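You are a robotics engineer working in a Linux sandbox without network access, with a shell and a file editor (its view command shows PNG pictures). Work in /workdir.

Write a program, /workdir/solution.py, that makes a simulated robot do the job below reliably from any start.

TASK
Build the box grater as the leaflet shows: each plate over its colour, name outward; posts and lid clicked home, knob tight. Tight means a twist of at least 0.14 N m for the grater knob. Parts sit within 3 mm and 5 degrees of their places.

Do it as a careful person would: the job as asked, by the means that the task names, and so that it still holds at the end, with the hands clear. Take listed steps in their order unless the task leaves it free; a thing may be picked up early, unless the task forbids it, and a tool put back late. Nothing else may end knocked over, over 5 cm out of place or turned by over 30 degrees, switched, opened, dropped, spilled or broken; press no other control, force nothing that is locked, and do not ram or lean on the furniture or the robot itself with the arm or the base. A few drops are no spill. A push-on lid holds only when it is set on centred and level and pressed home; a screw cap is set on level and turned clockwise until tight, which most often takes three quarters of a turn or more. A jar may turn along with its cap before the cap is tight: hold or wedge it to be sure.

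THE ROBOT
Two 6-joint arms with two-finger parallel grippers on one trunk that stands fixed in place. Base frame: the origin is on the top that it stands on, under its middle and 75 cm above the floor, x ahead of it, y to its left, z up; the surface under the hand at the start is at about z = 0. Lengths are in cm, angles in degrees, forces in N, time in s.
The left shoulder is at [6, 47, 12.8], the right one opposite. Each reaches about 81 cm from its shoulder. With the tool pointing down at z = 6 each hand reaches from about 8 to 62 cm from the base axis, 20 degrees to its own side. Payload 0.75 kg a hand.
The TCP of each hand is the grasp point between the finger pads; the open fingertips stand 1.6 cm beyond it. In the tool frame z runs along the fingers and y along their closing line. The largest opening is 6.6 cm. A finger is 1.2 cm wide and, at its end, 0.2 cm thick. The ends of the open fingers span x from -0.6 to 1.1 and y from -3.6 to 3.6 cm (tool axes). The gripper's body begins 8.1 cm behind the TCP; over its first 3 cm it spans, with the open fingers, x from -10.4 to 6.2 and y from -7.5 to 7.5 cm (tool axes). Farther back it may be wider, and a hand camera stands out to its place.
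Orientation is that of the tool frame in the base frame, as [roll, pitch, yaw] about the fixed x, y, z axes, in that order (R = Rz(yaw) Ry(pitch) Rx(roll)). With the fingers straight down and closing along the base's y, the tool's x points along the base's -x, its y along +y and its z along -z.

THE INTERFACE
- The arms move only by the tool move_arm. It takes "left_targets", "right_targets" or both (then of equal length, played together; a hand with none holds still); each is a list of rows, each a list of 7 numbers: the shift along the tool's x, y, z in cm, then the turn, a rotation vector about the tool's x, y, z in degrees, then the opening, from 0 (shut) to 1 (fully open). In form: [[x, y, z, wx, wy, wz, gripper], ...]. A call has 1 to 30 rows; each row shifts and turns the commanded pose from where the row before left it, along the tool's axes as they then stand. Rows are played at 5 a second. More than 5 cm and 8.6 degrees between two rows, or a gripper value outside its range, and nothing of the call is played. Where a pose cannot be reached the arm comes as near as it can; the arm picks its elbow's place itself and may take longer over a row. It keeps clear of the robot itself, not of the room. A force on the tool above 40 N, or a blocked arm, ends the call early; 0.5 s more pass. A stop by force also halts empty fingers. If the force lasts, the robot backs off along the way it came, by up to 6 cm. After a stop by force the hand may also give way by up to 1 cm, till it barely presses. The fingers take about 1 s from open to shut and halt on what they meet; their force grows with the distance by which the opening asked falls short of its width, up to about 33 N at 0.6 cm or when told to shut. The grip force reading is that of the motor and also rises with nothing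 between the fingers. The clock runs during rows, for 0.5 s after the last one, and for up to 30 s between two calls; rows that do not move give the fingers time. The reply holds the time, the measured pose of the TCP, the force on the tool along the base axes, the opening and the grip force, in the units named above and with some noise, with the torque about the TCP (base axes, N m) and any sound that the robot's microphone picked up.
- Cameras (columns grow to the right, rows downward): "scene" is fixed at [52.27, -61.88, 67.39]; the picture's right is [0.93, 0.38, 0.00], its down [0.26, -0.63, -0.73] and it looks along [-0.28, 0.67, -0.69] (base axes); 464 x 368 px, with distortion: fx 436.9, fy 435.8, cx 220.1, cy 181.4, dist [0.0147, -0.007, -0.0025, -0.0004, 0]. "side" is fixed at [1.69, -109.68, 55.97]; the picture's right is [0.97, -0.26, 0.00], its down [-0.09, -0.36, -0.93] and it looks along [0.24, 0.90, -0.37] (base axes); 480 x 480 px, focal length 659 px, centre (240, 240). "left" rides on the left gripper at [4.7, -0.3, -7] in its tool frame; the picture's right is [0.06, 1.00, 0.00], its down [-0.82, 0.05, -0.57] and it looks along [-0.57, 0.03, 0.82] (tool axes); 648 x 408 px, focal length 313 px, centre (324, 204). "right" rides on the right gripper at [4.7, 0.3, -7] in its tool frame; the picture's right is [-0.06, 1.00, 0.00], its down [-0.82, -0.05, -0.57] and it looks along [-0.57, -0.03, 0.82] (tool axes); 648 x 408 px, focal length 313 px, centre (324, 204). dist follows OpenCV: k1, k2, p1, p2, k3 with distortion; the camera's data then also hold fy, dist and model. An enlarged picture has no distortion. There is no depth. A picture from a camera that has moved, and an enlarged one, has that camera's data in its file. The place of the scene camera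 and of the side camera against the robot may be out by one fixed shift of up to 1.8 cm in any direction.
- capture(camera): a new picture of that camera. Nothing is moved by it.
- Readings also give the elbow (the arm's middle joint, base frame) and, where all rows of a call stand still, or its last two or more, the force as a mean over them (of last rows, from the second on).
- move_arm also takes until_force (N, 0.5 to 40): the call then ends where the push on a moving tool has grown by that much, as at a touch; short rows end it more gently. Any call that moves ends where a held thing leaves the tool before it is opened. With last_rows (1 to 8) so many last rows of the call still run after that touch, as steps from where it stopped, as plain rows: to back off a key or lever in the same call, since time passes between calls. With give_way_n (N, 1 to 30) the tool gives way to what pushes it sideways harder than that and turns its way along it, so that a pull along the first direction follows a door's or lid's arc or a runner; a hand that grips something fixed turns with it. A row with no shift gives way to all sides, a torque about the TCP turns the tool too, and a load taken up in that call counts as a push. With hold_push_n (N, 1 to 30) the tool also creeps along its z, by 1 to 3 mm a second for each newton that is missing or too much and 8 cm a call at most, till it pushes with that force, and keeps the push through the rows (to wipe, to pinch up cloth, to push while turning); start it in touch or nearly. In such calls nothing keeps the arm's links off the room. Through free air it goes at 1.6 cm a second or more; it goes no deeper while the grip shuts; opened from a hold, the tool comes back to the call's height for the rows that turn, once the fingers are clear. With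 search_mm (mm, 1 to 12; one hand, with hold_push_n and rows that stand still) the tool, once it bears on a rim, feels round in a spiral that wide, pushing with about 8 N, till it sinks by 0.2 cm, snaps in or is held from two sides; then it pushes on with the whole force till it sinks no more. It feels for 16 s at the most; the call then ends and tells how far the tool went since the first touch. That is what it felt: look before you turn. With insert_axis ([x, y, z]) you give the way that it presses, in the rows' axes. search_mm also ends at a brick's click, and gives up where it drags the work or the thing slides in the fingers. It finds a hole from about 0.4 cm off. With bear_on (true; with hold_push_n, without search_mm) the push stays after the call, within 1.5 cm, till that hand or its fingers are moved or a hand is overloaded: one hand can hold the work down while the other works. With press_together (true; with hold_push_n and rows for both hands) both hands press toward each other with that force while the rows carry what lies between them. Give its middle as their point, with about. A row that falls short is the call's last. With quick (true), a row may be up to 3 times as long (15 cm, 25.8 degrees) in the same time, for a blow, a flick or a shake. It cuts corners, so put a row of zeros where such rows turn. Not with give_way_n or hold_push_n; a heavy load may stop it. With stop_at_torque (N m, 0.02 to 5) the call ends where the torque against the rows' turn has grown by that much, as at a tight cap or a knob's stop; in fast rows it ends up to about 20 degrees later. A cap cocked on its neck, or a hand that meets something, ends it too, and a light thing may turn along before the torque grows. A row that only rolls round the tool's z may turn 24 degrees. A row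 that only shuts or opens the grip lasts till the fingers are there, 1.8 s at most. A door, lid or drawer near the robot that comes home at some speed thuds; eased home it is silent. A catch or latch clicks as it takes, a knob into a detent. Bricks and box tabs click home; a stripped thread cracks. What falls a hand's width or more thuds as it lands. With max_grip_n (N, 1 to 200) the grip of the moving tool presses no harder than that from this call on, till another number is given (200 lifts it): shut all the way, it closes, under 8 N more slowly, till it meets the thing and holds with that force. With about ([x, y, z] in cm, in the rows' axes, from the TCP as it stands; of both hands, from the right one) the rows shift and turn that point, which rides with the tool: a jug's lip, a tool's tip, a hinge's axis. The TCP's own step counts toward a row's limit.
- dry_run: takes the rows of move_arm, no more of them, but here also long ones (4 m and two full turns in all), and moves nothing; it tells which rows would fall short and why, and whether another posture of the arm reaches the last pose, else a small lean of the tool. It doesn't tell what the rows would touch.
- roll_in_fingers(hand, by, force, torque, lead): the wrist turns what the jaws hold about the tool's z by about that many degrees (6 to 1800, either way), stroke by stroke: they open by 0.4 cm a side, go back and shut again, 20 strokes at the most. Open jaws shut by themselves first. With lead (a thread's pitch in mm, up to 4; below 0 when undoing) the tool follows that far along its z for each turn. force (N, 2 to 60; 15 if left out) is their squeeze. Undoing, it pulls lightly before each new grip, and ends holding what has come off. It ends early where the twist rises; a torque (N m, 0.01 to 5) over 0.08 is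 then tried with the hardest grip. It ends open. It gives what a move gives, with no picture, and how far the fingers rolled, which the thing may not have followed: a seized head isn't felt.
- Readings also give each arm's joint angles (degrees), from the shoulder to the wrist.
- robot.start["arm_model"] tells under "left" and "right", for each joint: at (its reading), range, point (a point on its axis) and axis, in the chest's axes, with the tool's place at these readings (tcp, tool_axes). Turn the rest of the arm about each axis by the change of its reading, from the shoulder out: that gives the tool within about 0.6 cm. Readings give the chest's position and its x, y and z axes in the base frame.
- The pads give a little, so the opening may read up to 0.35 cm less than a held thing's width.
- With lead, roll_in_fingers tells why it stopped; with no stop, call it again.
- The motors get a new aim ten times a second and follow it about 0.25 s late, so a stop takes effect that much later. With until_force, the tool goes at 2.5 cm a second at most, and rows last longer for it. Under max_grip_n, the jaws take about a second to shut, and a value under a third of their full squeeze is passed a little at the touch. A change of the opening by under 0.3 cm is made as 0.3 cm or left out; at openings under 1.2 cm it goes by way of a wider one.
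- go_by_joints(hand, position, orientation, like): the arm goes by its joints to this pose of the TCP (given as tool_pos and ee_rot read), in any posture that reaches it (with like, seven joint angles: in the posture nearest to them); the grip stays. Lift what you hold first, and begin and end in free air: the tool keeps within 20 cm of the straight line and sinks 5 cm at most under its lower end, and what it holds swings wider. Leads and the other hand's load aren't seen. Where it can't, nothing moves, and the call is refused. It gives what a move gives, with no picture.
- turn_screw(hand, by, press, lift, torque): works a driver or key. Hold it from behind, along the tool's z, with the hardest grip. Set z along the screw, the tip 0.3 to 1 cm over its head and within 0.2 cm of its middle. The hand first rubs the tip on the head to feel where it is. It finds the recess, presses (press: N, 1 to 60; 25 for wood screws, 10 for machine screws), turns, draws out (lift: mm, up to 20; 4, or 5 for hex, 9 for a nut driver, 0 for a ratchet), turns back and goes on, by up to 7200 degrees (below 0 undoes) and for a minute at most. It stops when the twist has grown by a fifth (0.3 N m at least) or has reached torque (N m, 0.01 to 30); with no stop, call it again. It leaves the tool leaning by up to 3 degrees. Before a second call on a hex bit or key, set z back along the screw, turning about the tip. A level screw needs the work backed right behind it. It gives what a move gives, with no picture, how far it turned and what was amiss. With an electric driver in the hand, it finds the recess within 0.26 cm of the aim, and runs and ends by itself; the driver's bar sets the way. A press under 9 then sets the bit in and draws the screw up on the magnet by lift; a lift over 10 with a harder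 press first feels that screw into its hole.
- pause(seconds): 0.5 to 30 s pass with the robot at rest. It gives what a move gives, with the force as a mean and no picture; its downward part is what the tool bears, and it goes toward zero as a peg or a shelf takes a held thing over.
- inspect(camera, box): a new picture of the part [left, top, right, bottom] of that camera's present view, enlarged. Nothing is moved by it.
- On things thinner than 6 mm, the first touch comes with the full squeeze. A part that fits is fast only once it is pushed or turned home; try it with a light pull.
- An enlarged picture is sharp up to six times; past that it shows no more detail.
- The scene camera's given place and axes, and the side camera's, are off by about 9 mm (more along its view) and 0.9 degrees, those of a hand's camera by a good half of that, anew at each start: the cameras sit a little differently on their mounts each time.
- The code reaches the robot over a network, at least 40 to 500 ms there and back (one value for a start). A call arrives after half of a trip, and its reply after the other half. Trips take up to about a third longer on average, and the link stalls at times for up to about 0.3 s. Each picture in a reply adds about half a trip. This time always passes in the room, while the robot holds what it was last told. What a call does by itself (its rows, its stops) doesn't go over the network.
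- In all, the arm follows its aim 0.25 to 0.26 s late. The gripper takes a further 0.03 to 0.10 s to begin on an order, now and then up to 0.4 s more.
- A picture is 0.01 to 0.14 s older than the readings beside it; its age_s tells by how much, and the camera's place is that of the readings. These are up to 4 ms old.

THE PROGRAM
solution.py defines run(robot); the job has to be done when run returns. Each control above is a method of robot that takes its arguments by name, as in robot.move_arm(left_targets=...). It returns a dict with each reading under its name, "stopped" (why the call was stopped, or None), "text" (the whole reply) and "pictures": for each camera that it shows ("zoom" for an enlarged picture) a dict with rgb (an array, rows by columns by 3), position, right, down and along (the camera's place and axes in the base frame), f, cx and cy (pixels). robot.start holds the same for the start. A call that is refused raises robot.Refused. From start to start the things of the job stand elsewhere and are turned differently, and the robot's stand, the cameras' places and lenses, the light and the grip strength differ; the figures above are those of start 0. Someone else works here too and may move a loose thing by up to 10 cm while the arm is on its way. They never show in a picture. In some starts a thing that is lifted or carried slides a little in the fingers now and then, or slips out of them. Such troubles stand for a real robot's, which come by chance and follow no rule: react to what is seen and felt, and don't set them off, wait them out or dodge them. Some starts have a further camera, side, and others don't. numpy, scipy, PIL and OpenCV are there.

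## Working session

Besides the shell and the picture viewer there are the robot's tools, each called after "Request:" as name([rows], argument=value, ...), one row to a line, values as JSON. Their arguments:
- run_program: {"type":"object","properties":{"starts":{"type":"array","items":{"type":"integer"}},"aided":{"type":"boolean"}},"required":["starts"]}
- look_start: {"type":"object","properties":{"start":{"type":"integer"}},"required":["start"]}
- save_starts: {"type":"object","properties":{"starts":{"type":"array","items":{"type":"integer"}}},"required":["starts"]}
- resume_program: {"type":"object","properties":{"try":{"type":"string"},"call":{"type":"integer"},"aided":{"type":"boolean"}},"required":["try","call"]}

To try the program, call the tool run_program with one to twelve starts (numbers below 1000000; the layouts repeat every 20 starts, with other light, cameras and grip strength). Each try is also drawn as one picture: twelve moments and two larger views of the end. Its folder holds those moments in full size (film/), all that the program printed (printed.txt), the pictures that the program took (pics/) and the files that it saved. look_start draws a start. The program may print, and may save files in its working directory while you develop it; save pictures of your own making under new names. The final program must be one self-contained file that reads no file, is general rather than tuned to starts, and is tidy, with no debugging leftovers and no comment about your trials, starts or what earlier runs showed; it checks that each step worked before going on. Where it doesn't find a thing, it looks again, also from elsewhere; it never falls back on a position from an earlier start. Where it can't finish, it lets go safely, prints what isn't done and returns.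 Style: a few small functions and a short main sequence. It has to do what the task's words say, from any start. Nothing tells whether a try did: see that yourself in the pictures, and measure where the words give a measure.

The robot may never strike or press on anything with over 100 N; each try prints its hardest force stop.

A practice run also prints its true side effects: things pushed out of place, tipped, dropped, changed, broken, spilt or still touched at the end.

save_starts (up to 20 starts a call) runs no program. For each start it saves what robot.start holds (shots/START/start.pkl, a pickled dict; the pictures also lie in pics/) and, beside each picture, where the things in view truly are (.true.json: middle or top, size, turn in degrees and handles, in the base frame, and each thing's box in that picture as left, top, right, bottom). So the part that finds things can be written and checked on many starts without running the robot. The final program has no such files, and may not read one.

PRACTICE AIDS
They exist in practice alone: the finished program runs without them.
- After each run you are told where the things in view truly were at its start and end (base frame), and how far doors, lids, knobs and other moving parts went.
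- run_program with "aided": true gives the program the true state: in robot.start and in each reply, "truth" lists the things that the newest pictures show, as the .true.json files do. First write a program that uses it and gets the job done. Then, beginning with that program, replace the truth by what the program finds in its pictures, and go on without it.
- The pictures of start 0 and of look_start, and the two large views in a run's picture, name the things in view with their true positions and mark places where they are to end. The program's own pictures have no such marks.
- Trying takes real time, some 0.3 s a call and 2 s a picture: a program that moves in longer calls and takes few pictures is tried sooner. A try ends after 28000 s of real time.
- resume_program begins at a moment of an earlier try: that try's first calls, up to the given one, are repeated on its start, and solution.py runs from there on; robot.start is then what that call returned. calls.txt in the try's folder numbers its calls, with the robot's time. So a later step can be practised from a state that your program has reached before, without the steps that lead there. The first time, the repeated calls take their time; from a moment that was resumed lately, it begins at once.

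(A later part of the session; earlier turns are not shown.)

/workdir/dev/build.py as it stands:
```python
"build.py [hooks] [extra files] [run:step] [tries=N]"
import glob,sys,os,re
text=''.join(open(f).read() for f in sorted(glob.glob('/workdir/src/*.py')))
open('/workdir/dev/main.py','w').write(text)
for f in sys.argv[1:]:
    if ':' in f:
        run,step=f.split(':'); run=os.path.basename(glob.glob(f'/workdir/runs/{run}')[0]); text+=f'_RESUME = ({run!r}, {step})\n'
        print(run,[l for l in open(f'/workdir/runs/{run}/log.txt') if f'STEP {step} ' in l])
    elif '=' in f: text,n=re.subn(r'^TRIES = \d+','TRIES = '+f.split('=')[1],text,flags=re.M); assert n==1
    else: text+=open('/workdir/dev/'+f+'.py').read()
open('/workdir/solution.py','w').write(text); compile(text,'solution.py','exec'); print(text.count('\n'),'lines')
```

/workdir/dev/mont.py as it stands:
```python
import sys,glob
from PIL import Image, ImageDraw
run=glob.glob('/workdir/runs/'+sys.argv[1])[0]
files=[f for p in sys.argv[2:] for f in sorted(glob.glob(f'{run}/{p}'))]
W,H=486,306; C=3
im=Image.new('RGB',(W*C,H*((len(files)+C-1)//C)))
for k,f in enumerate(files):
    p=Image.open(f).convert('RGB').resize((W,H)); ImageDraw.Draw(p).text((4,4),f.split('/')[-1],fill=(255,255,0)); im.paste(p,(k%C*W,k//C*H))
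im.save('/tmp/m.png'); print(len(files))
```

Request:
resume_program(try="070_start346", call=203)

```text
start 346: the program ran to its end; ended at 951 s after 248 calls; force stops 0; side effects: none; picture: runs/072_start346/film.png
truly, at the start (base frame, cm): grater base middle [33.4, -6.2, 1.5], turned -89.0 degrees; coarse grating plate middle [37.2, -24.6, 7.3], turned -90.0 degrees; medium grating plate middle [25.2, -24.6, 7.3], turned -90.0 degrees; fine grating plate middle [43.2, -24.6, 7.3], turned -90.0 degrees; zest grating plate middle [31.2, -24.6, 7.3], turned -90.0 degrees; grooved post middle [43.5, 22.5, 8.8], turned -90.0 degrees; grooved post middle [43.6, 17.5, 8.8], turned -90.0 degrees; grooved post middle [43.6, 12.5, 8.8], turned -90.0 degrees; grooved post middle [43.6, 7.5, 8.8], turned -90.0 degrees; grater lid middle [30.1, 10.9, 3.0], turned -90.0 degrees; grater knob middle [37.6, 26.3, 2.7], turned -7.0 degrees; grater frame board middle [35.1, 14.9, 1.4], turned -90.0 degrees; grater plate board middle [34.5, -28.6, 1.4], turned -90.0 degrees; grater leaflet middle [63.1, -3.8, 13.3], turned -90.0 degrees
truly, at the end (base frame, cm): grater base middle [32.3, -8.8, 1.5], turned -93.0 degrees; coarse grating plate middle [27.8, -8.5, 9.5], turned -93.0 degrees; medium grating plate middle [32.0, -13.3, 9.5], turned -3.0 degrees; fine grating plate middle [36.7, -9.0, 9.5], turned 87.0 degrees; zest grating plate middle [32.5, -4.3, 9.5], turned 177.0 degrees; grooved post middle [27.5, -13.0, 9.4], turned -93.0 degrees; grooved post middle [36.5, -13.5, 9.4], turned -93.0 degrees; grooved post middle [28.0, -4.0, 9.4], turned -93.0 degrees; grooved post middle [37.0, -4.5, 9.4], turned -92.0 degrees; grater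 lid middle [32.3, -8.8, 18.8], turned -3.0 degrees; grater knob middle [32.3, -8.8, 21.7], turned -130.0 degrees; grater plate board middle [34.5, -28.6, 1.4], turned -90.0 degrees; grater frame board middle [35.1, 14.9, 1.4], turned -90.0 degrees; checked towel middle [64.1, 40.4, 1.9], its own corners [[60.2, 50.6, 0.1], [54.8, 41.1, 0.1], [71.9, 35.1, 1.0], [72.2, 38.5, 0.1]], 22% lying open
[221 498s] TROUBLE install orange plate Trouble('no hand can take the orange plate')
The grater is built.
[451 951s] END real 751 cpu 44
```

```bash
cd /workdir && python3 dev/build.py hooks
```

```text
1634 lines
```

Request:
run_program(starts=[360,361,362,363,364,365,366,367,368,369,370,371])

```text
start 360: the program ran to its end; ended at 877 s after 416 calls; force stops 0; side effects: none; picture: runs/073_start360/film.png
truly, at the start (base frame, cm): grater base middle [31.0, -12.0, 1.5], turned -90.0 degrees; coarse grating plate middle [37.2, -29.6, 7.3], turned -90.0 degrees; medium grating plate middle [25.2, -29.6, 7.3], turned -90.0 degrees; fine grating plate middle [43.2, -29.6, 7.3], turned -90.0 degrees; zest grating plate middle [31.2, -29.6, 7.3], turned -90.0 degrees; grooved post middle [43.6, 16.3, 8.8], turned -89.0 degrees; grooved post middle [43.7, 11.3, 8.8], turned -89.0 degrees; grooved post middle [43.8, 6.3, 8.8], turned -89.0 degrees; grooved post middle [43.9, 1.3, 8.8], turned -89.0 degrees; grater lid middle [31.6, 9.8, 3.0], turned -3.0 degrees; grater knob middle [35.6, 26.7, 1.9], turned 64.0 degrees; grater frame board middle [35.2, 8.6, 1.4], turned -89.0 degrees; grater plate board middle [34.5, -33.6, 1.4], turned -90.0 degrees; grater leaflet middle [61.0, -13.2, 13.3], turned -91.0 degrees
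truly, at the end (base frame, cm): grater base middle [30.9, -11.7, 1.5], turned -95.0 degrees; coarse grating plate middle [26.5, -11.3, 9.5], turned -95.0 degrees; medium grating plate middle [30.6, -16.2, 9.5], turned -4.0 degrees; fine grating plate middle [35.4, -12.0, 9.5], turned 86.0 degrees; zest grating plate middle [31.3, -7.2, 9.5], turned 176.0 degrees; grooved post middle [26.0, -15.8, 9.4], turned -95.0 degrees; grooved post middle [35.0, -16.6, 9.4], turned -95.0 degrees; grooved post middle [26.8, -6.9, 9.4], turned -95.0 degrees; grooved post middle [35.8, -7.6, 9.4], turned -95.0 degrees; grater lid middle [30.9, -11.7, 18.8], turned 85.0 degrees; grater knob middle [30.9, -11.7, 21.7], turned 119.0 degrees; grater plate board middle [34.5, -33.6, 1.4], turned -90.0 degrees; grater frame board middle [35.2, 8.6, 1.4], turned -89.0 degrees; grater leaflet middle [61.0, -13.2, 13.3], turned -91.0 degrees; checked towel middle [64.1, 35.4, 1.9], its own corners [[60.2, 45.6, 0.1], [54.9, 36.1, 0.1], [71.9, 30.1, 1.0], [72.2, 33.5, 0.1]], 22% lying open
[277 591s] TROUBLE install lid Trouble('stopped in row 7 (left hand): the held thing left the tool; the commanded pose is now the measured one')
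The grater is built.
[416 877s] END real 1186 cpu 67

start 361: the program ran to its end; ended at 999 s after 449 calls; force stops 0; side effects: none; picture: runs/073_start361/film.png
truly, at the start (base frame, cm): grater base middle [31.0, -12.0, 1.5], turned -90.0 degrees; coarse grating plate middle [38.5, -30.5, 7.3], turned -92.0 degrees; medium grating plate middle [26.5, -30.0, 7.3], turned -92.0 degrees; fine grating plate middle [44.5, -30.8, 7.3], turned -92.0 degrees; zest grating plate middle [32.5, -30.3, 7.3], turned -92.0 degrees; grooved post middle [43.0, 17.1, 8.8], turned -90.0 degrees; grooved post middle [43.0, 12.1, 8.8], turned -90.0 degrees; grooved post middle [43.0, 7.1, 8.8], turned -90.0 degrees; grooved post middle [43.0, 2.1, 8.8], turned -90.0 degrees; grater lid middle [31.3, 15.0, 3.0], turned -171.0 degrees; grater knob middle [43.7, 29.5, 1.9], turned -2.0 degrees; grater frame board middle [34.5, 9.6, 1.4], turned -90.0 degrees; grater plate board middle [35.6, -34.4, 1.4], turned -92.0 degrees; grater leaflet middle [61.6, -14.1, 13.3], turned -89.0 degrees
truly, at the end (base frame, cm): grater base middle [30.9, -12.0, 1.5], turned -92.0 degrees; coarse grating plate middle [26.5, -11.9, 9.5], turned -92.0 degrees; medium grating plate middle [30.9, -16.6, 9.5], turned -1.0 degrees; fine grating plate middle [35.4, -12.2, 9.5], turned 89.0 degrees; zest grating plate middle [31.1, -7.5, 9.5], turned 179.0 degrees; grooved post middle [26.3, -16.4, 9.4], turned -91.0 degrees; grooved post middle [35.3, -16.6, 9.4], turned -92.0 degrees; grooved post middle [26.6, -7.4, 9.4], turned -90.0 degrees; grooved post middle [35.6, -7.6, 9.4], turned -91.0 degrees; grater lid middle [30.9, -12.0, 18.8], turned -91.0 degrees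; grater knob middle [30.9, -12.0, 21.7], turned -9.0 degrees; grater plate board middle [35.6, -34.4, 1.4], turned -92.0 degrees; grater frame board middle [34.5, 9.6, 1.4], turned -90.0 degrees; grater leaflet middle [61.6, -14.1, 13.3], turned -89.0 degrees; checked towel middle [64.1, 35.4, 1.9], its own corners [[60.2, 45.6, 0.1], [54.9, 36.1, 0.1], [71.9, 30.1, 1.0], [72.2, 33.5, 0.1]], 22% lying open
[272 617s] TROUBLE install red plate Trouble('the red plate does not go in')
[359 800s] TROUBLE install knob Trouble('the knob does not go in')
The grater is built.
[449 999s] END real 1290 cpu 68

start 362: the program ran to its end; ended at 962 s after 429 calls; force stops 0; side effects: none; picture: runs/073_start362/film.png
truly, at the start (base frame, cm): grater base middle [26.0, -7.0, 1.5], turned -90.0 degrees; coarse grating plate middle [32.6, -26.5, 7.3], turned -87.0 degrees; medium grating plate middle [20.6, -27.2, 7.3], turned -87.0 degrees; fine grating plate middle [38.5, -26.2, 7.3], turned -87.0 degrees; zest grating plate middle [26.6, -26.8, 7.3], turned -87.0 degrees; grooved post middle [38.0, 22.1, 8.8], turned -90.0 degrees; grooved post middle [38.0, 17.1, 8.8], turned -90.0 degrees; grooved post middle [38.0, 12.1, 8.8], turned -90.0 degrees; grooved post middle [38.0, 7.1, 8.8], turned -90.0 degrees; grater lid middle [24.5, 10.6, 3.0], turned -90.0 degrees; grater knob middle [11.6, 32.8, 1.9], turned -150.0 degrees; grater frame board middle [29.5, 14.6, 1.4], turned -90.0 degrees; grater plate board middle [30.1, -30.6, 1.4], turned -87.0 degrees; grater leaflet middle [56.5, -4.1, 13.3], turned -89.0 degrees; checked towel middle [59.1, 40.4, 1.9], its own corners [[55.2, 50.6, 0.1], [49.8, 41.1, 0.1], [66.9, 35.1, 1.0],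 [67.2, 38.5, 0.1]], 22% lying open
truly, at the end (base frame, cm): grater base middle [26.0, -7.2, 1.5], turned -93.0 degrees; coarse grating plate middle [21.5, -6.9, 9.5], turned -93.0 degrees; medium grating plate middle [25.8, -11.6, 9.5], turned -3.0 degrees; fine grating plate middle [30.4, -7.5, 9.5], turned 87.0 degrees; zest grating plate middle [26.2, -2.6, 9.5], turned 177.0 degrees; grooved post middle [21.3, -11.4, 9.4], turned -93.0 degrees; grooved post middle [30.3, -11.9, 9.4], turned -93.0 degrees; grooved post middle [21.8, -2.4, 9.4], turned -92.0 degrees; grooved post middle [30.7, -2.9, 9.4], turned -93.0 degrees; grater lid middle [26.0, -7.2, 18.8], turned -4.0 degrees; grater knob middle [26.0, -7.2, 21.7], turned 86.0 degrees; grater plate board middle [30.1, -30.6, 1.4], turned -87.0 degrees; grater frame board middle [29.5, 14.6, 1.4], turned -90.0 degrees; checked towel middle [59.1, 40.4, 1.9], its own corners [[55.2, 50.6, 0.1], [49.8, 41.1, 0.1], [66.9, 35.1, 1.0], [67.2, 38.5, 0.1]], 22% lying open; grater leaflet middle [56.5, -4.1, 13.3], turned -89.0 degrees
[301 675s] TROUBLE install knob Trouble('stopped in row 10 (left hand): the held thing left the tool; the commanded pose is now the measured one')
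The grater is built.
[429 962s] END real 1314 cpu 91

start 363: the program ran to its end; ended at 945 s after 426 calls; force stops 0; side effects: none; picture: runs/073_start363/film.png
truly, at the start (base frame, cm): grater base middle [31.0, -7.0, 1.5], turned -90.0 degrees; coarse grating plate middle [39.7, -25.8, 7.3], turned -90.0 degrees; medium grating plate middle [27.7, -25.8, 7.3], turned -90.0 degrees; fine grating plate middle [45.7, -25.9, 7.3], turned -90.0 degrees; zest grating plate middle [33.7, -25.8, 7.3], turned -90.0 degrees; grooved post middle [43.0, 22.1, 8.8], turned -90.0 degrees; grooved post middle [43.0, 17.1, 8.8], turned -90.0 degrees; grooved post middle [43.0, 12.1, 8.8], turned -90.0 degrees; grooved post middle [43.0, 7.1, 8.8], turned -90.0 degrees; grater lid middle [29.5, 10.6, 3.0], turned -90.0 degrees; grater knob middle [42.9, 33.5, 1.9], turned 43.0 degrees; grater frame board middle [34.5, 14.6, 1.4], turned -90.0 degrees; grater plate board middle [36.9, -29.8, 1.4], turned -90.0 degrees; grater leaflet middle [61.6, -9.2, 13.3], turned -89.0 degrees
truly, at the end (base frame, cm): grater base middle [30.9, -6.8, 1.5], turned -97.0 degrees; coarse grating plate middle [26.5, -6.3, 9.5], turned -97.0 degrees; medium grating plate middle [30.3, -11.3, 9.5], turned -7.0 degrees; fine grating plate middle [35.4, -7.4, 9.5], turned 83.0 degrees; zest grating plate middle [31.4, -2.3, 9.5], turned 173.0 degrees; grooved post middle [25.9, -10.7, 9.4], turned -97.0 degrees; grooved post middle [34.8, -11.8, 9.4], turned -97.0 degrees; grooved post middle [27.0, -1.8, 9.4], turned -96.0 degrees; grooved post middle [35.9, -2.9, 9.4], turned -96.0 degrees; grater lid middle [30.9, -6.8, 18.8], turned -7.0 degrees;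 grater knob middle [30.9, -6.8, 21.7], turned 35.0 degrees; grater plate board middle [36.9, -29.8, 1.4], turned -90.0 degrees; grater frame board middle [34.5, 14.6, 1.4], turned -90.0 degrees; grater leaflet middle [61.6, -9.2, 13.3], turned -89.0 degrees; checked towel middle [64.1, 40.4, 1.9], its own corners [[60.2, 50.6, 0.1], [54.9, 41.1, 0.1], [71.9, 35.1, 1.0], [72.2, 38.5, 0.1]], 22% lying open
[294 663s] TROUBLE install lid Trouble('the lid does not go in')
The grater is built.
[426 945s] END real 1254 cpu 71

start 364: the program ran to its end; ended at 1011 s after 431 calls; force stops 0; side effects: none; picture: runs/073_start364/film.png
truly, at the start (base frame, cm): grater base middle [31.8, -5.8, 1.5], turned -88.0 degrees; coarse grating plate middle [37.9, -26.2, 7.3], turned -93.0 degrees; medium grating plate middle [25.9, -25.6, 7.3], turned -93.0 degrees; fine grating plate middle [43.9, -26.5, 7.3], turned -93.0 degrees; zest grating plate middle [31.9, -25.9, 7.3], turned -93.0 degrees; grooved post middle [42.7, 22.2, 8.8], turned -89.0 degrees; grooved post middle [42.7, 17.2, 8.8], turned -89.0 degrees; grooved post middle [42.8, 12.2, 8.8], turned -89.0 degrees; grooved post middle [42.8, 7.2, 8.8], turned -89.0 degrees; grater lid middle [29.3, 10.6, 3.0], turned -89.0 degrees; grater knob middle [40.4, 34.8, 1.9], turned 104.0 degrees; grater frame board middle [34.3, 14.6, 1.4], turned -89.0 degrees; grater plate board middle [35.0, -30.1, 1.4], turned -93.0 degrees; grater leaflet middle [61.7, -10.7, 13.3], turned -92.0 degrees
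truly, at the end (base frame, cm): grater base middle [31.4, -6.5, 1.5], turned -97.0 degrees; coarse grating plate middle [26.9, -6.0, 9.5], turned -97.0 degrees; medium grating plate middle [30.9, -11.1, 9.5], turned -7.0 degrees; fine grating plate middle [35.9, -7.0, 9.5], turned 83.0 degrees; zest grating plate middle [31.9, -2.1, 9.5], turned 173.0 degrees; grooved post middle [26.3, -10.4, 9.4], turned -96.0 degrees; grooved post middle [35.3, -11.5, 9.4], turned -97.0 degrees; grooved post middle [27.4, -1.5, 9.4], turned -96.0 degrees; grooved post middle [36.4, -2.6, 9.4], turned -96.0 degrees; grater lid middle [31.4, -6.5, 18.8], turned -7.0 degrees; grater knob middle [31.4, -6.5, 21.7], turned 55.0 degrees; grater plate board middle [35.0, -30.1, 1.4], turned -93.0 degrees; grater frame board middle [34.2, 14.7, 1.4], turned -89.0 degrees; grater leaflet middle [61.7, -10.7, 13.3], turned -92.0 degrees; checked towel middle [64.1, 40.4, 1.9], its own corners [[60.2, 50.6, 0.1], [54.9, 41.1, 0.1], [71.9, 35.1, 1.0], [72.2, 38.5, 0.1]], 22% lying open
The grater is built.
[431 1010s] END real 1305 cpu 71

start 365: the program ran to its end; ended at 1012 s after 409 calls; force stops 0; side effects: none; picture: runs/073_start365/film.png
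truly, at the start (base frame, cm): grater base middle [31.0, -7.0, 1.5], turned -90.0 degrees; coarse grating plate middle [37.2, -24.6, 7.3], turned -90.0 degrees; medium grating plate middle [25.2, -24.6, 7.3], turned -90.0 degrees; fine grating plate middle [43.2, -24.6, 7.3], turned -90.0 degrees; zest grating plate middle [31.2, -24.6, 7.3], turned -90.0 degrees; grooved post middle [41.8, 21.6, 8.8], turned -88.0 degrees; grooved post middle [41.9, 16.6, 8.8], turned -88.0 degrees; grooved post middle [42.1, 11.6, 8.8], turned -88.0 degrees; grooved post middle [42.2, 6.6, 8.8], turned -88.0 degrees; grater lid middle [28.3, 19.4, 3.0], turned 126.0 degrees; grater knob middle [43.6, 34.0, 1.9], turned 34.0 degrees; grater frame board middle [33.5, 13.9, 1.4], turned -88.0 degrees; grater plate board middle [34.5, -28.6, 1.4], turned -90.0 degrees; grater leaflet middle [61.5, -1.4, 13.3], turned -90.0 degrees
truly, at the end (base frame, cm): grater base middle [30.9, -7.0, 1.5], turned -92.0 degrees; coarse grating plate middle [26.4, -6.8, 9.5], turned -92.0 degrees; medium grating plate middle [30.8, -11.5, 9.5], turned -2.0 degrees; fine grating plate middle [35.4, -7.2, 9.5], turned 88.0 degrees; zest grating plate middle [31.1, -2.5, 9.5], turned 178.0 degrees; grooved post middle [26.2, -11.3, 9.4], turned -92.0 degrees; grooved post middle [35.2, -11.6, 9.4], turned -92.0 degrees; grooved post middle [35.6, -2.7, 9.4], turned -92.0 degrees; grater lid middle [30.9, -7.0, 18.8], turned 178.0 degrees; grater knob middle [30.9, -7.0, 21.7], turned -85.0 degrees; grater plate board middle [34.5, -28.6, 1.4], turned -90.0 degrees; grater frame board middle [33.5, 13.9, 1.4], turned -88.0 degrees; checked towel middle [64.1, 40.4, 1.9], its own corners [[60.2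, 50.6, 0.1], [54.8, 41.1, 0.1], [71.9, 35.1, 1.0], [72.2, 38.5, 0.1]], 22% lying open
The grater is built.
[409 1012s] END real 1340 cpu 69

start 366: the program ran to its end; ended at 969 s after 432 calls; force stops 0; side effects: none; picture: runs/073_start366/film.png
truly, at the start (base frame, cm): grater base middle [33.4, -6.2, 1.5], turned -89.0 degrees; coarse grating plate middle [37.2, -24.6, 7.3], turned -90.0 degrees; medium grating plate middle [25.2, -24.6, 7.3], turned -90.0 degrees; fine grating plate middle [43.2, -24.6, 7.3], turned -90.0 degrees; zest grating plate middle [31.2, -24.6, 7.3], turned -90.0 degrees; grooved post middle [43.5, 22.5, 8.8], turned -90.0 degrees; grooved post middle [43.6, 17.5, 8.8], turned -90.0 degrees; grooved post middle [43.6, 12.5, 8.8], turned -90.0 degrees; grooved post middle [43.6, 7.5, 8.8], turned -90.0 degrees; grater lid middle [30.1, 10.9, 3.0], turned -90.0 degrees; grater knob middle [37.6, 26.2, 2.7], turned -7.0 degrees; grater frame board middle [35.1, 14.9, 1.4], turned -90.0 degrees; grater plate board middle [34.5, -28.6, 1.4], turned -90.0 degrees; grater leaflet middle [63.1, -3.8, 13.3], turned -90.0 degrees
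truly, at the end (base frame, cm): grater base middle [31.8, -7.8, 1.5], turned -98.0 degrees; coarse grating plate middle [27.3, -7.2, 9.5], turned -98.0 degrees; medium grating plate middle [31.1, -12.3, 9.5], turned -7.0 degrees; fine grating plate middle [36.2, -8.4, 9.5], turned 82.0 degrees; zest grating plate middle [32.4, -3.3, 9.5], turned 173.0 degrees; grooved post middle [26.7, -11.7, 9.4], turned -98.0 degrees; grooved post middle [35.6, -12.9, 9.4], turned -98.0 degrees; grooved post middle [28.0, -2.7, 9.4], turned -97.0 degrees; grooved post middle [36.9, -4.0, 9.4], turned -97.0 degrees; grater lid middle [31.8, -7.8, 18.8], turned -8.0 degrees; grater knob middle [31.8, -7.8, 21.7], turned -134.0 degrees; grater plate board middle [34.5, -28.6, 1.4], turned -90.0 degrees; grater frame board middle [35.1, 14.9, 1.4], turned -90.0 degrees; checked towel middle [64.1, 40.4, 1.9], its own corners [[60.2, 50.6, 0.1], [54.9, 41.1, 0.1], [71.9, 35.1, 1.0], [72.2, 38.5, 0.1]], 22% lying open
The grater is built.
[432 969s] END real 1249 cpu 68

start 367: the program ran to its end; ended at 984 s after 418 calls; force stops 0; side effects: none; picture: runs/073_start367/film.png
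truly, at the start (base frame, cm): grater base middle [31.0, -7.0, 1.5], turned -90.0 degrees; coarse grating plate middle [37.4, -25.5, 7.3], turned -89.0 degrees; medium grating plate middle [25.4, -25.8, 7.3], turned -89.0 degrees; fine grating plate middle [43.4, -25.4, 7.3], turned -89.0 degrees; zest grating plate middle [31.4, -25.7, 7.3], turned -89.0 degrees; grooved post middle [43.0, 22.1, 8.8], turned -90.0 degrees; grooved post middle [43.0, 17.1, 8.8], turned -90.0 degrees; grooved post middle [43.0, 12.1, 8.8], turned -90.0 degrees; grooved post middle [43.0, 7.1, 8.8], turned -90.0 degrees; grater lid middle [29.5, 10.6, 3.0], turned -90.0 degrees; grater knob middle [26.5, 30.7, 1.9], turned -87.0 degrees; grater frame board middle [34.5, 14.6, 1.4], turned -90.0 degrees; grater plate board middle [34.7, -29.6, 1.4], turned -89.0 degrees; grater leaflet middle [62.2, -16.9, 13.3], turned -87.0 degrees
truly, at the end (base frame, cm): grater base middle [30.7, -6.9, 1.5], turned -92.0 degrees; coarse grating plate middle [26.3, -6.7, 9.5], turned -93.0 degrees; medium grating plate middle [30.6, -11.4, 9.5], turned -2.0 degrees; fine grating plate middle [35.2, -7.1, 9.5], turned 88.0 degrees; zest grating plate middle [30.9, -2.4, 9.5], turned 178.0 degrees; grooved post middle [26.1, -11.2, 9.4], turned -93.0 degrees; grooved post middle [35.0, -11.6, 9.4], turned -93.0 degrees; grooved post middle [26.4, -2.2, 9.4], turned -92.0 degrees; grooved post middle [35.4, -2.6, 9.4], turned -92.0 degrees; grater lid middle [30.7, -6.9, 18.8], turned -2.0 degrees; grater knob middle [30.7, -6.9, 21.7], turned 92.0 degrees; grater plate board middle [34.7, -29.6, 1.4], turned -89.0 degrees; grater frame board middle [34.5, 14.6, 1.4], turned -90.0 degrees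; grater leaflet middle [62.2, -16.9, 13.3], turned -87.0 degrees; checked towel middle [64.1, 40.4, 1.9], its own corners [[60.2, 50.6, 0.1], [54.8, 41.1, 0.1], [71.9, 35.1, 1.0], [72.2, 38.5, 0.1]], 22% lying open
The grater is built.
[418 984s] END real 1291 cpu 67

start 368: the program ran to its end; ended at 883 s after 411 calls; force stops 0; side effects: none; picture: runs/073_start368/film.png
truly, at the start (base frame, cm): grater base middle [31.0, -12.0, 1.5], turned -90.0 degrees; coarse grating plate middle [39.1, -31.0, 7.3], turned -90.0 degrees; medium grating plate middle [27.1, -30.9, 7.3], turned -90.0 degrees; fine grating plate middle [45.1, -31.0, 7.3], turned -90.0 degrees; zest grating plate middle [33.1, -31.0, 7.3], turned -90.0 degrees; grooved post middle [41.9, 16.2, 8.8], turned -91.0 degrees; grooved post middle [41.8, 11.2, 8.8], turned -91.0 degrees; grooved post middle [41.7, 6.2, 8.8], turned -91.0 degrees; grooved post middle [41.6, 1.2, 8.8], turned -91.0 degrees; grater lid middle [25.8, 22.0, 2.8], turned -119.0 degrees; grater knob middle [44.4, 28.2, 1.9], turned -26.0 degrees; grater plate board middle [36.4, -35.0, 1.4], turned -90.0 degrees; grater frame board middle [33.3, 8.8, 1.4], turned -91.0 degrees; grater leaflet middle [62.0, -12.9, 13.3], turned -89.0 degrees
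truly, at the end (base frame, cm): grater base middle [30.8, -11.9, 1.5], turned -90.0 degrees; coarse grating plate middle [26.3, -12.0, 9.5], turned -90.0 degrees; medium grating plate middle [30.8, -16.4, 9.5], turned 0.0 degrees; fine grating plate middle [35.3, -12.0, 9.5], turned 90.0 degrees; zest grating plate middle [30.8, -7.4, 9.5], turned -180.0 degrees; grooved post middle [26.4, -16.5, 9.4], turned -89.0 degrees; grooved post middle [35.4, -16.4, 9.4], turned -90.0 degrees; grooved post middle [26.3, -7.5, 9.4], turned -89.0 degrees; grooved post middle [35.3, -7.4, 9.4], turned -90.0 degrees; grater lid middle [30.8, -11.9, 18.8], turned -90.0 degrees; grater knob middle [30.8, -11.9, 21.7], turned -107.0 degrees; grater plate board middle [36.4, -35.0, 1.4], turned -90.0 degrees; grater frame board middle [33.2, 8.9, 1.4], turned -91.0 degrees; grater leaflet middle [62.0, -12.9, 13.3], turned -89.0 degrees; checked towel middle [64.1, 35.4, 1.9], its own corners [[60.2, 45.6, 0.1], [54.8, 36.1, 0.1], [71.9, 30.1, 1.0], [72.2, 33.5, 0.1]], 22% lying open
[94 225s] TROUBLE install post Trouble('the post does not go in')
The grater is built.
[411 883s] END real 1234 cpu 64

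start 369: the program ran to its end; ended at 911 s after 419 calls; force stops 0; side effects: none; picture: runs/073_start369/film.png
truly, at the start (base frame, cm): grater base middle [26.0, -12.0, 1.5], turned -90.0 degrees; coarse grating plate middle [32.2, -29.6, 7.3], turned -90.0 degrees; medium grating plate middle [20.2, -29.6, 7.3], turned -90.0 degrees; fine grating plate middle [38.2, -29.6, 7.3], turned -90.0 degrees; zest grating plate middle [26.2, -29.6, 7.3], turned -90.0 degrees; grooved post middle [36.6, 16.5, 8.8], turned -94.0 degrees; grooved post middle [36.3, 11.5, 8.8], turned -94.0 degrees; grooved post middle [36.0, 6.5, 8.8], turned -94.0 degrees; grooved post middle [35.6, 1.5, 8.8], turned -94.0 degrees; grater lid middle [16.4, 17.5, 2.8], turned -108.0 degrees; grater knob middle [27.8, 15.5, 2.7], turned -9.0 degrees; grater frame board middle [27.6, 9.5, 1.4], turned -94.0 degrees; grater plate board middle [29.5, -33.6, 1.4], turned -90.0 degrees; grater leaflet middle [56.6, -22.2, 13.3], turned -93.0 degrees
truly, at the end (base frame, cm): grater base middle [25.9, -11.9, 1.5], turned -94.0 degrees; coarse grating plate middle [21.5, -11.5, 9.5], turned -94.0 degrees; medium grating plate middle [25.6, -16.4, 9.5], turned -3.0 degrees; fine grating plate middle [30.4, -12.2, 9.5], turned 86.0 degrees; zest grating plate middle [26.3, -7.3, 9.5], turned 176.0 degrees; grooved post middle [21.1, -16.1, 9.4], turned -94.0 degrees; grooved post middle [30.1, -16.7, 9.4], turned -93.0 degrees; grooved post middle [21.8, -7.1, 9.4], turned -93.0 degrees; grooved post middle [30.7, -7.7, 9.4], turned -93.0 degrees; grater lid middle [25.9, -11.9, 18.8], turned -4.0 degrees; grater knob middle [25.9, -11.9, 21.7], turned 33.0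 degrees; grater plate board middle [29.5, -33.6, 1.4], turned -90.0 degrees; grater leaflet middle [56.6, -22.2, 13.3], turned -93.0 degrees; grater frame board middle [27.6, 9.5, 1.4], turned -94.0 degrees; checked towel middle [59.1, 35.4, 1.9], its own corners [[55.2, 45.6, 0.1], [49.8, 36.1, 0.1], [66.9, 30.1, 1.0], [67.2, 33.5, 0.1]], 22% lying open
The grater is built.
[419 911s] END real 1218 cpu 67

start 370: the program ran to its end; ended at 1153 s after 483 calls; force stops 0; side effects: none; picture: runs/073_start370/film.png
truly, at the start (base frame, cm): grater base middle [26.0, -12.0, 1.5], turned -90.0 degrees; coarse grating plate middle [32.5, -30.5, 7.3], turned -87.0 degrees; medium grating plate middle [20.5, -31.1, 7.3], turned -87.0 degrees; fine grating plate middle [38.5, -30.2, 7.3], turned -87.0 degrees; zest grating plate middle [26.5, -30.8, 7.3], turned -87.0 degrees; grooved post middle [36.6, 17.5, 8.8], turned -87.0 degrees; grooved post middle [36.9, 12.5, 8.8], turned -87.0 degrees; grooved post middle [37.2, 7.5, 8.8], turned -87.0 degrees; grooved post middle [37.5, 2.5, 8.8], turned -87.0 degrees; grater lid middle [16.8, 21.2, 2.7], turned -33.0 degrees; grater knob middle [28.6, 16.9, 2.7], turned 44.0 degrees; grater frame board middle [28.6, 9.5, 1.4], turned -87.0 degrees; grater plate board middle [30.0, -34.6, 1.4], turned -87.0 degrees; grater leaflet middle [56.2, -10.6, 13.3], turned -92.0 degrees; checked towel middle [59.1, 35.4, 1.9], its own corners [[55.2, 45.6, 0.1], [49.9, 36.1, 0.1], [66.9, 30.1, 1.0], [67.2, 33.5, 0.1]], 22% lying open
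truly, at the end (base frame, cm): grater base middle [25.9, -12.0, 1.5], turned -92.0 degrees; coarse grating plate middle [21.4, -11.8, 9.5], turned -92.0 degrees; medium grating plate middle [25.8, -16.6, 9.5], turned -2.0 degrees; fine grating plate middle [30.5, -12.1, 9.5], turned 88.0 degrees; zest grating plate middle [26.1, -7.6, 9.5], turned 178.0 degrees; grooved post middle [21.3, -16.4, 9.4], turned -92.0 degrees; grooved post middle [30.3, -16.6, 9.4], turned -92.0 degrees; grooved post middle [21.6, -7.4, 9.4], turned -92.0 degrees; grooved post middle [30.6, -7.7, 9.4], turned -92.0 degrees; grater lid middle [25.9, -12.0, 18.8], turned -2.0 degrees; grater knob middle [25.9, -12.0, 21.7], turned 102.0 degrees; grater plate board middle [30.0, -34.6, 1.4], turned -87.0 degrees; grater leaflet middle [56.2, -10.6, 13.3], turned -92.0 degrees; grater frame board middle [28.5, 9.5, 1.4], turned -86.0 degrees; checked towel middle [59.1, 35.4, 1.9], its own corners [[55.2, 45.6, 0.1], [49.9, 36.1, 0.1], [66.9, 30.1, 1.0], [67.2, 33.5, 0.1]], 22% lying open
[69 185s] TROUBLE install post Trouble('the post does not go in')
[224 541s] TROUBLE install orange plate Trouble('the orange plate has slipped out')
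The grater is built.
[483 1152s] END real 1446 cpu 99

start 371: the program ran to its end; ended at 864 s after 410 calls; force stops 0; side effects: none; picture: runs/073_start371/film.png
truly, at the start (base frame, cm): grater base middle [31.0, -12.0, 1.5], turned -90.0 degrees; coarse grating plate middle [38.7, -30.4, 7.3], turned -93.0 degrees; medium grating plate middle [26.7, -29.8, 7.3], turned -93.0 degrees; fine grating plate middle [44.7, -30.7, 7.3], turned -93.0 degrees; zest grating plate middle [32.7, -30.1, 7.3], turned -93.0 degrees; grooved post middle [44.5, 16.5, 8.8], turned -89.0 degrees; grooved post middle [44.6, 11.5, 8.8], turned -89.0 degrees; grooved post middle [44.7, 6.5, 8.8], turned -89.0 degrees; grooved post middle [44.8, 1.5, 8.8], turned -89.0 degrees; grater lid middle [23.8, 12.8, 3.0], turned 66.0 degrees; grater knob middle [37.5, 15.7, 2.7], turned 137.0 degrees; grater frame board middle [36.2, 8.8, 1.4], turned -89.0 degrees; grater plate board middle [35.7, -34.3, 1.4], turned -93.0 degrees; grater leaflet middle [61.8, -14.2, 13.3], turned -93.0 degrees; checked towel middle [64.1, 35.4, 1.9], its own corners [[60.2, 45.6, 0.1], [54.9, 36.1, 0.1], [71.9, 30.1, 1.0], [72.2, 33.5, 0.1]], 22% lying open
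truly, at the end (base frame, cm): grater base middle [30.7, -12.1, 1.5], turned -94.0 degrees; coarse grating plate middle [26.1, -11.8, 9.5], turned -94.0 degrees; medium grating plate middle [30.4, -16.6, 9.5], turned -3.0 degrees; fine grating plate middle [35.2, -12.4, 9.5], turned 87.0 degrees; zest grating plate middle [31.1, -7.5, 9.5], turned 176.0 degrees; grooved post middle [25.9, -16.2, 9.4], turned -94.0 degrees; grooved post middle [34.9, -16.9, 9.4], turned -94.0 degrees; grooved post middle [26.5, -7.3, 9.4], turned -94.0 degrees; grooved post middle [35.5, -7.9, 9.4], turned -94.0 degrees; grater lid middle [30.7, -12.1, 18.8], turned 86.0 degrees; grater knob middle [30.7, -12.1, 21.7], turned -166.0 degrees; grater plate board middle [35.7, -34.3, 1.4], turned -93.0 degrees; grater frame board middle [36.2, 8.8, 1.4], turned -89.0 degrees; grater leaflet middle [61.8, -14.2, 13.3], turned -93.0 degrees; checked towel middle [64.1, 35.4, 1.9], its own corners [[60.2, 45.6, 0.1], [54.9, 36.1, 0.1], [71.9, 30.1, 1.0], [72.2, 33.5, 0.1]], 22% lying open
The grater is built.
[410 864s] END real 1215 cpu 68
```

```bash
cd /workdir && grep -E "STEP|heard|confirm post" runs/073_start365/log.txt | cut -c1-150 | head -40; python3 dev/build.py && md5sum solution.py && awk 'length>120' solution.py | wc -l && python3 -m pyflakes solution.py 2>&1 | head; grep -n -i -E "open\(|pickle|debug|truth|start [0-9]|trial" solution.py; cp solution.py dev/solution_clean_074.py; diff dev/solution_clean_069.py solution.py; python3 dev/mont.py 073_start365 'o*_confirm_post.jpg'
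```

```text
[0 0s] STEP 1 find_base 
[30 80s] STEP 2 survey 
[51 143s] STEP 3 place_base 
[51 143s] STEP 4 install post
[55 154s]   fit confirm post [24] [-0.09  0.03 -0.07 -0.15  0.01 -0.78] 1.0 42 at [42.08 21.34  0.73]
[76 209s]    ! ['heard: snap']
[80 215s]   fit confirm post [28] [-0.09 -0.14 -0.07 -0.7   0.39 -1.2 ] 1.0 39 at [ 26.6  -11.92   1.43]
[80 215s] STEP 5 install post
[83 224s]   fit confirm post [29] [-0.09  0.    0.14  1.62  0.16 -2.98] 1.0 68 at [42.19 16.31  0.94]
[99 268s]    ! ['heard: snap']
[103 275s]   fit confirm post [33] [ 0.03  0.08  0.08  0.6   0.18 -0.76] 1.0 44 at [ 35.6  -11.63   1.52]
[103 275s] STEP 6 install post
[106 284s]   fit confirm post [34] [-0.1   0.08  0.1   1.29  0.08 -2.72] 0.98 46 at [42.3  11.39  0.9 ]
[123 330s]    ! ['heard: snap']
[127 336s]   fit confirm post [38] [-0.11  0.18  0.07  1.62  0.52 -2.49] 1.0 56 at [26.6  -2.48  1.48]
[127 336s] STEP 7 install post
[130 344s]   fit confirm post [39] [-0.08 -0.03  0.1   0.9   0.1  -2.72] 1.0 54 at [42.43  6.28  0.9 ]
[146 387s]    ! ['heard: snap']
[150 393s]   fit confirm post [43] [ 0.06  0.14  0.04  1.83 -0.03 -2.6 ] 1.0 67 at [35.55 -2.56  1.38]
[150 393s] STEP 8 install blue plate
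[177 464s] STEP 9 install orange plate
[205 533s] STEP 10 install yellow plate
[239 609s] STEP 11 install red plate
[268 675s] STEP 12 install lid
[302 752s]    ! ['heard: snap']
[306 758s] STEP 13 install knob
1513 lines
fdbd2cbad566ed3b78c36e7868143bf6  solution.py
0
python3.13: No module named pyflakes
1062:    def trial(pivot, sag, slid):
1071:    trials = [trial(0, 0, 0)]
1072:    if trials[0][1].share < .97:
1074:        trials += [trial(*slip, [1, 0, 1, 1, 6, 1]) for slip in slips]
1075:    seen = max(trials, key=first)[1]
824,825c824,825
<     score, k = max((f.share * min(1, f.count / 30) * tint(part, view, free, f.T), k) for k, f in enumerate(fits))
<     return fits[k].T if score > .25 else None
---
>     scored = [(f.share * min(1, f.count / 30) * tint(part, view, free, f.T), f) for f in fits]
>     return max(((score * f.share ** 2, f.T) for score, f in scored if score > .25), key=first, default=(0, None))[1]
1033,1034c1033,1034
< def rise(cell, arm):
<     """Lifts the held part straight up until it is clear of everything."""
---
> def rise(cell, arm, spare=0):
>     """Lifts the held part straight up until it is clear of everything, with some height to spare."""
1037c1037
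<     arm.line(lift(arm.T, height), .7)
---
>     arm.line(lift(arm.T, height + spare), .7)
1159d1158
<     lose(part, f'no hand can take the {part.name}')
1171c1170,1175
<     shove(cell, part)
---
>     if room(moved(part.balls, part.T) * [1, 1, 1, 0], cell.boards) > -.4:       # it is not in a rack
>         shove(cell, part)
>     for near in [p for p in cell.parts[1:] if p.T is not None and norm((p.T - part.T)[:3, 3]) < 9]:
>         near.last, near.T = near.T, None
>         find_again(cell, near)
>     raise Trouble(f'no hand can take the {part.name}')
1181c1185
<         rise(cell, arm)
---
>         rise(cell, arm, 2.5)
1249,1251c1253,1259
<     held, solids = arm.part.held, cell.obstacles()
<     corner = max(lattice([-1, 1], [-1, 1], [0]),
<                  key=lambda c: cell.ease(arm, [leaning(c, 0, z, 12) for z in (-.8, 1)], 1.8, solids))
---
>     def promise(corner):
>         ease = cell.ease(arm, [leaning(corner, 0, z, 12) for z in (-.8, 1)], 1.8, cell.obstacles())
>         return ease * .5 ** tried.count(tuple(corner))
> 
>     held, tried = arm.part.held, arm.part.tried
>     corner = max(lattice([-1, 1], [-1, 1], [0]), key=promise)
>     tried.append(tuple(corner))
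8
```

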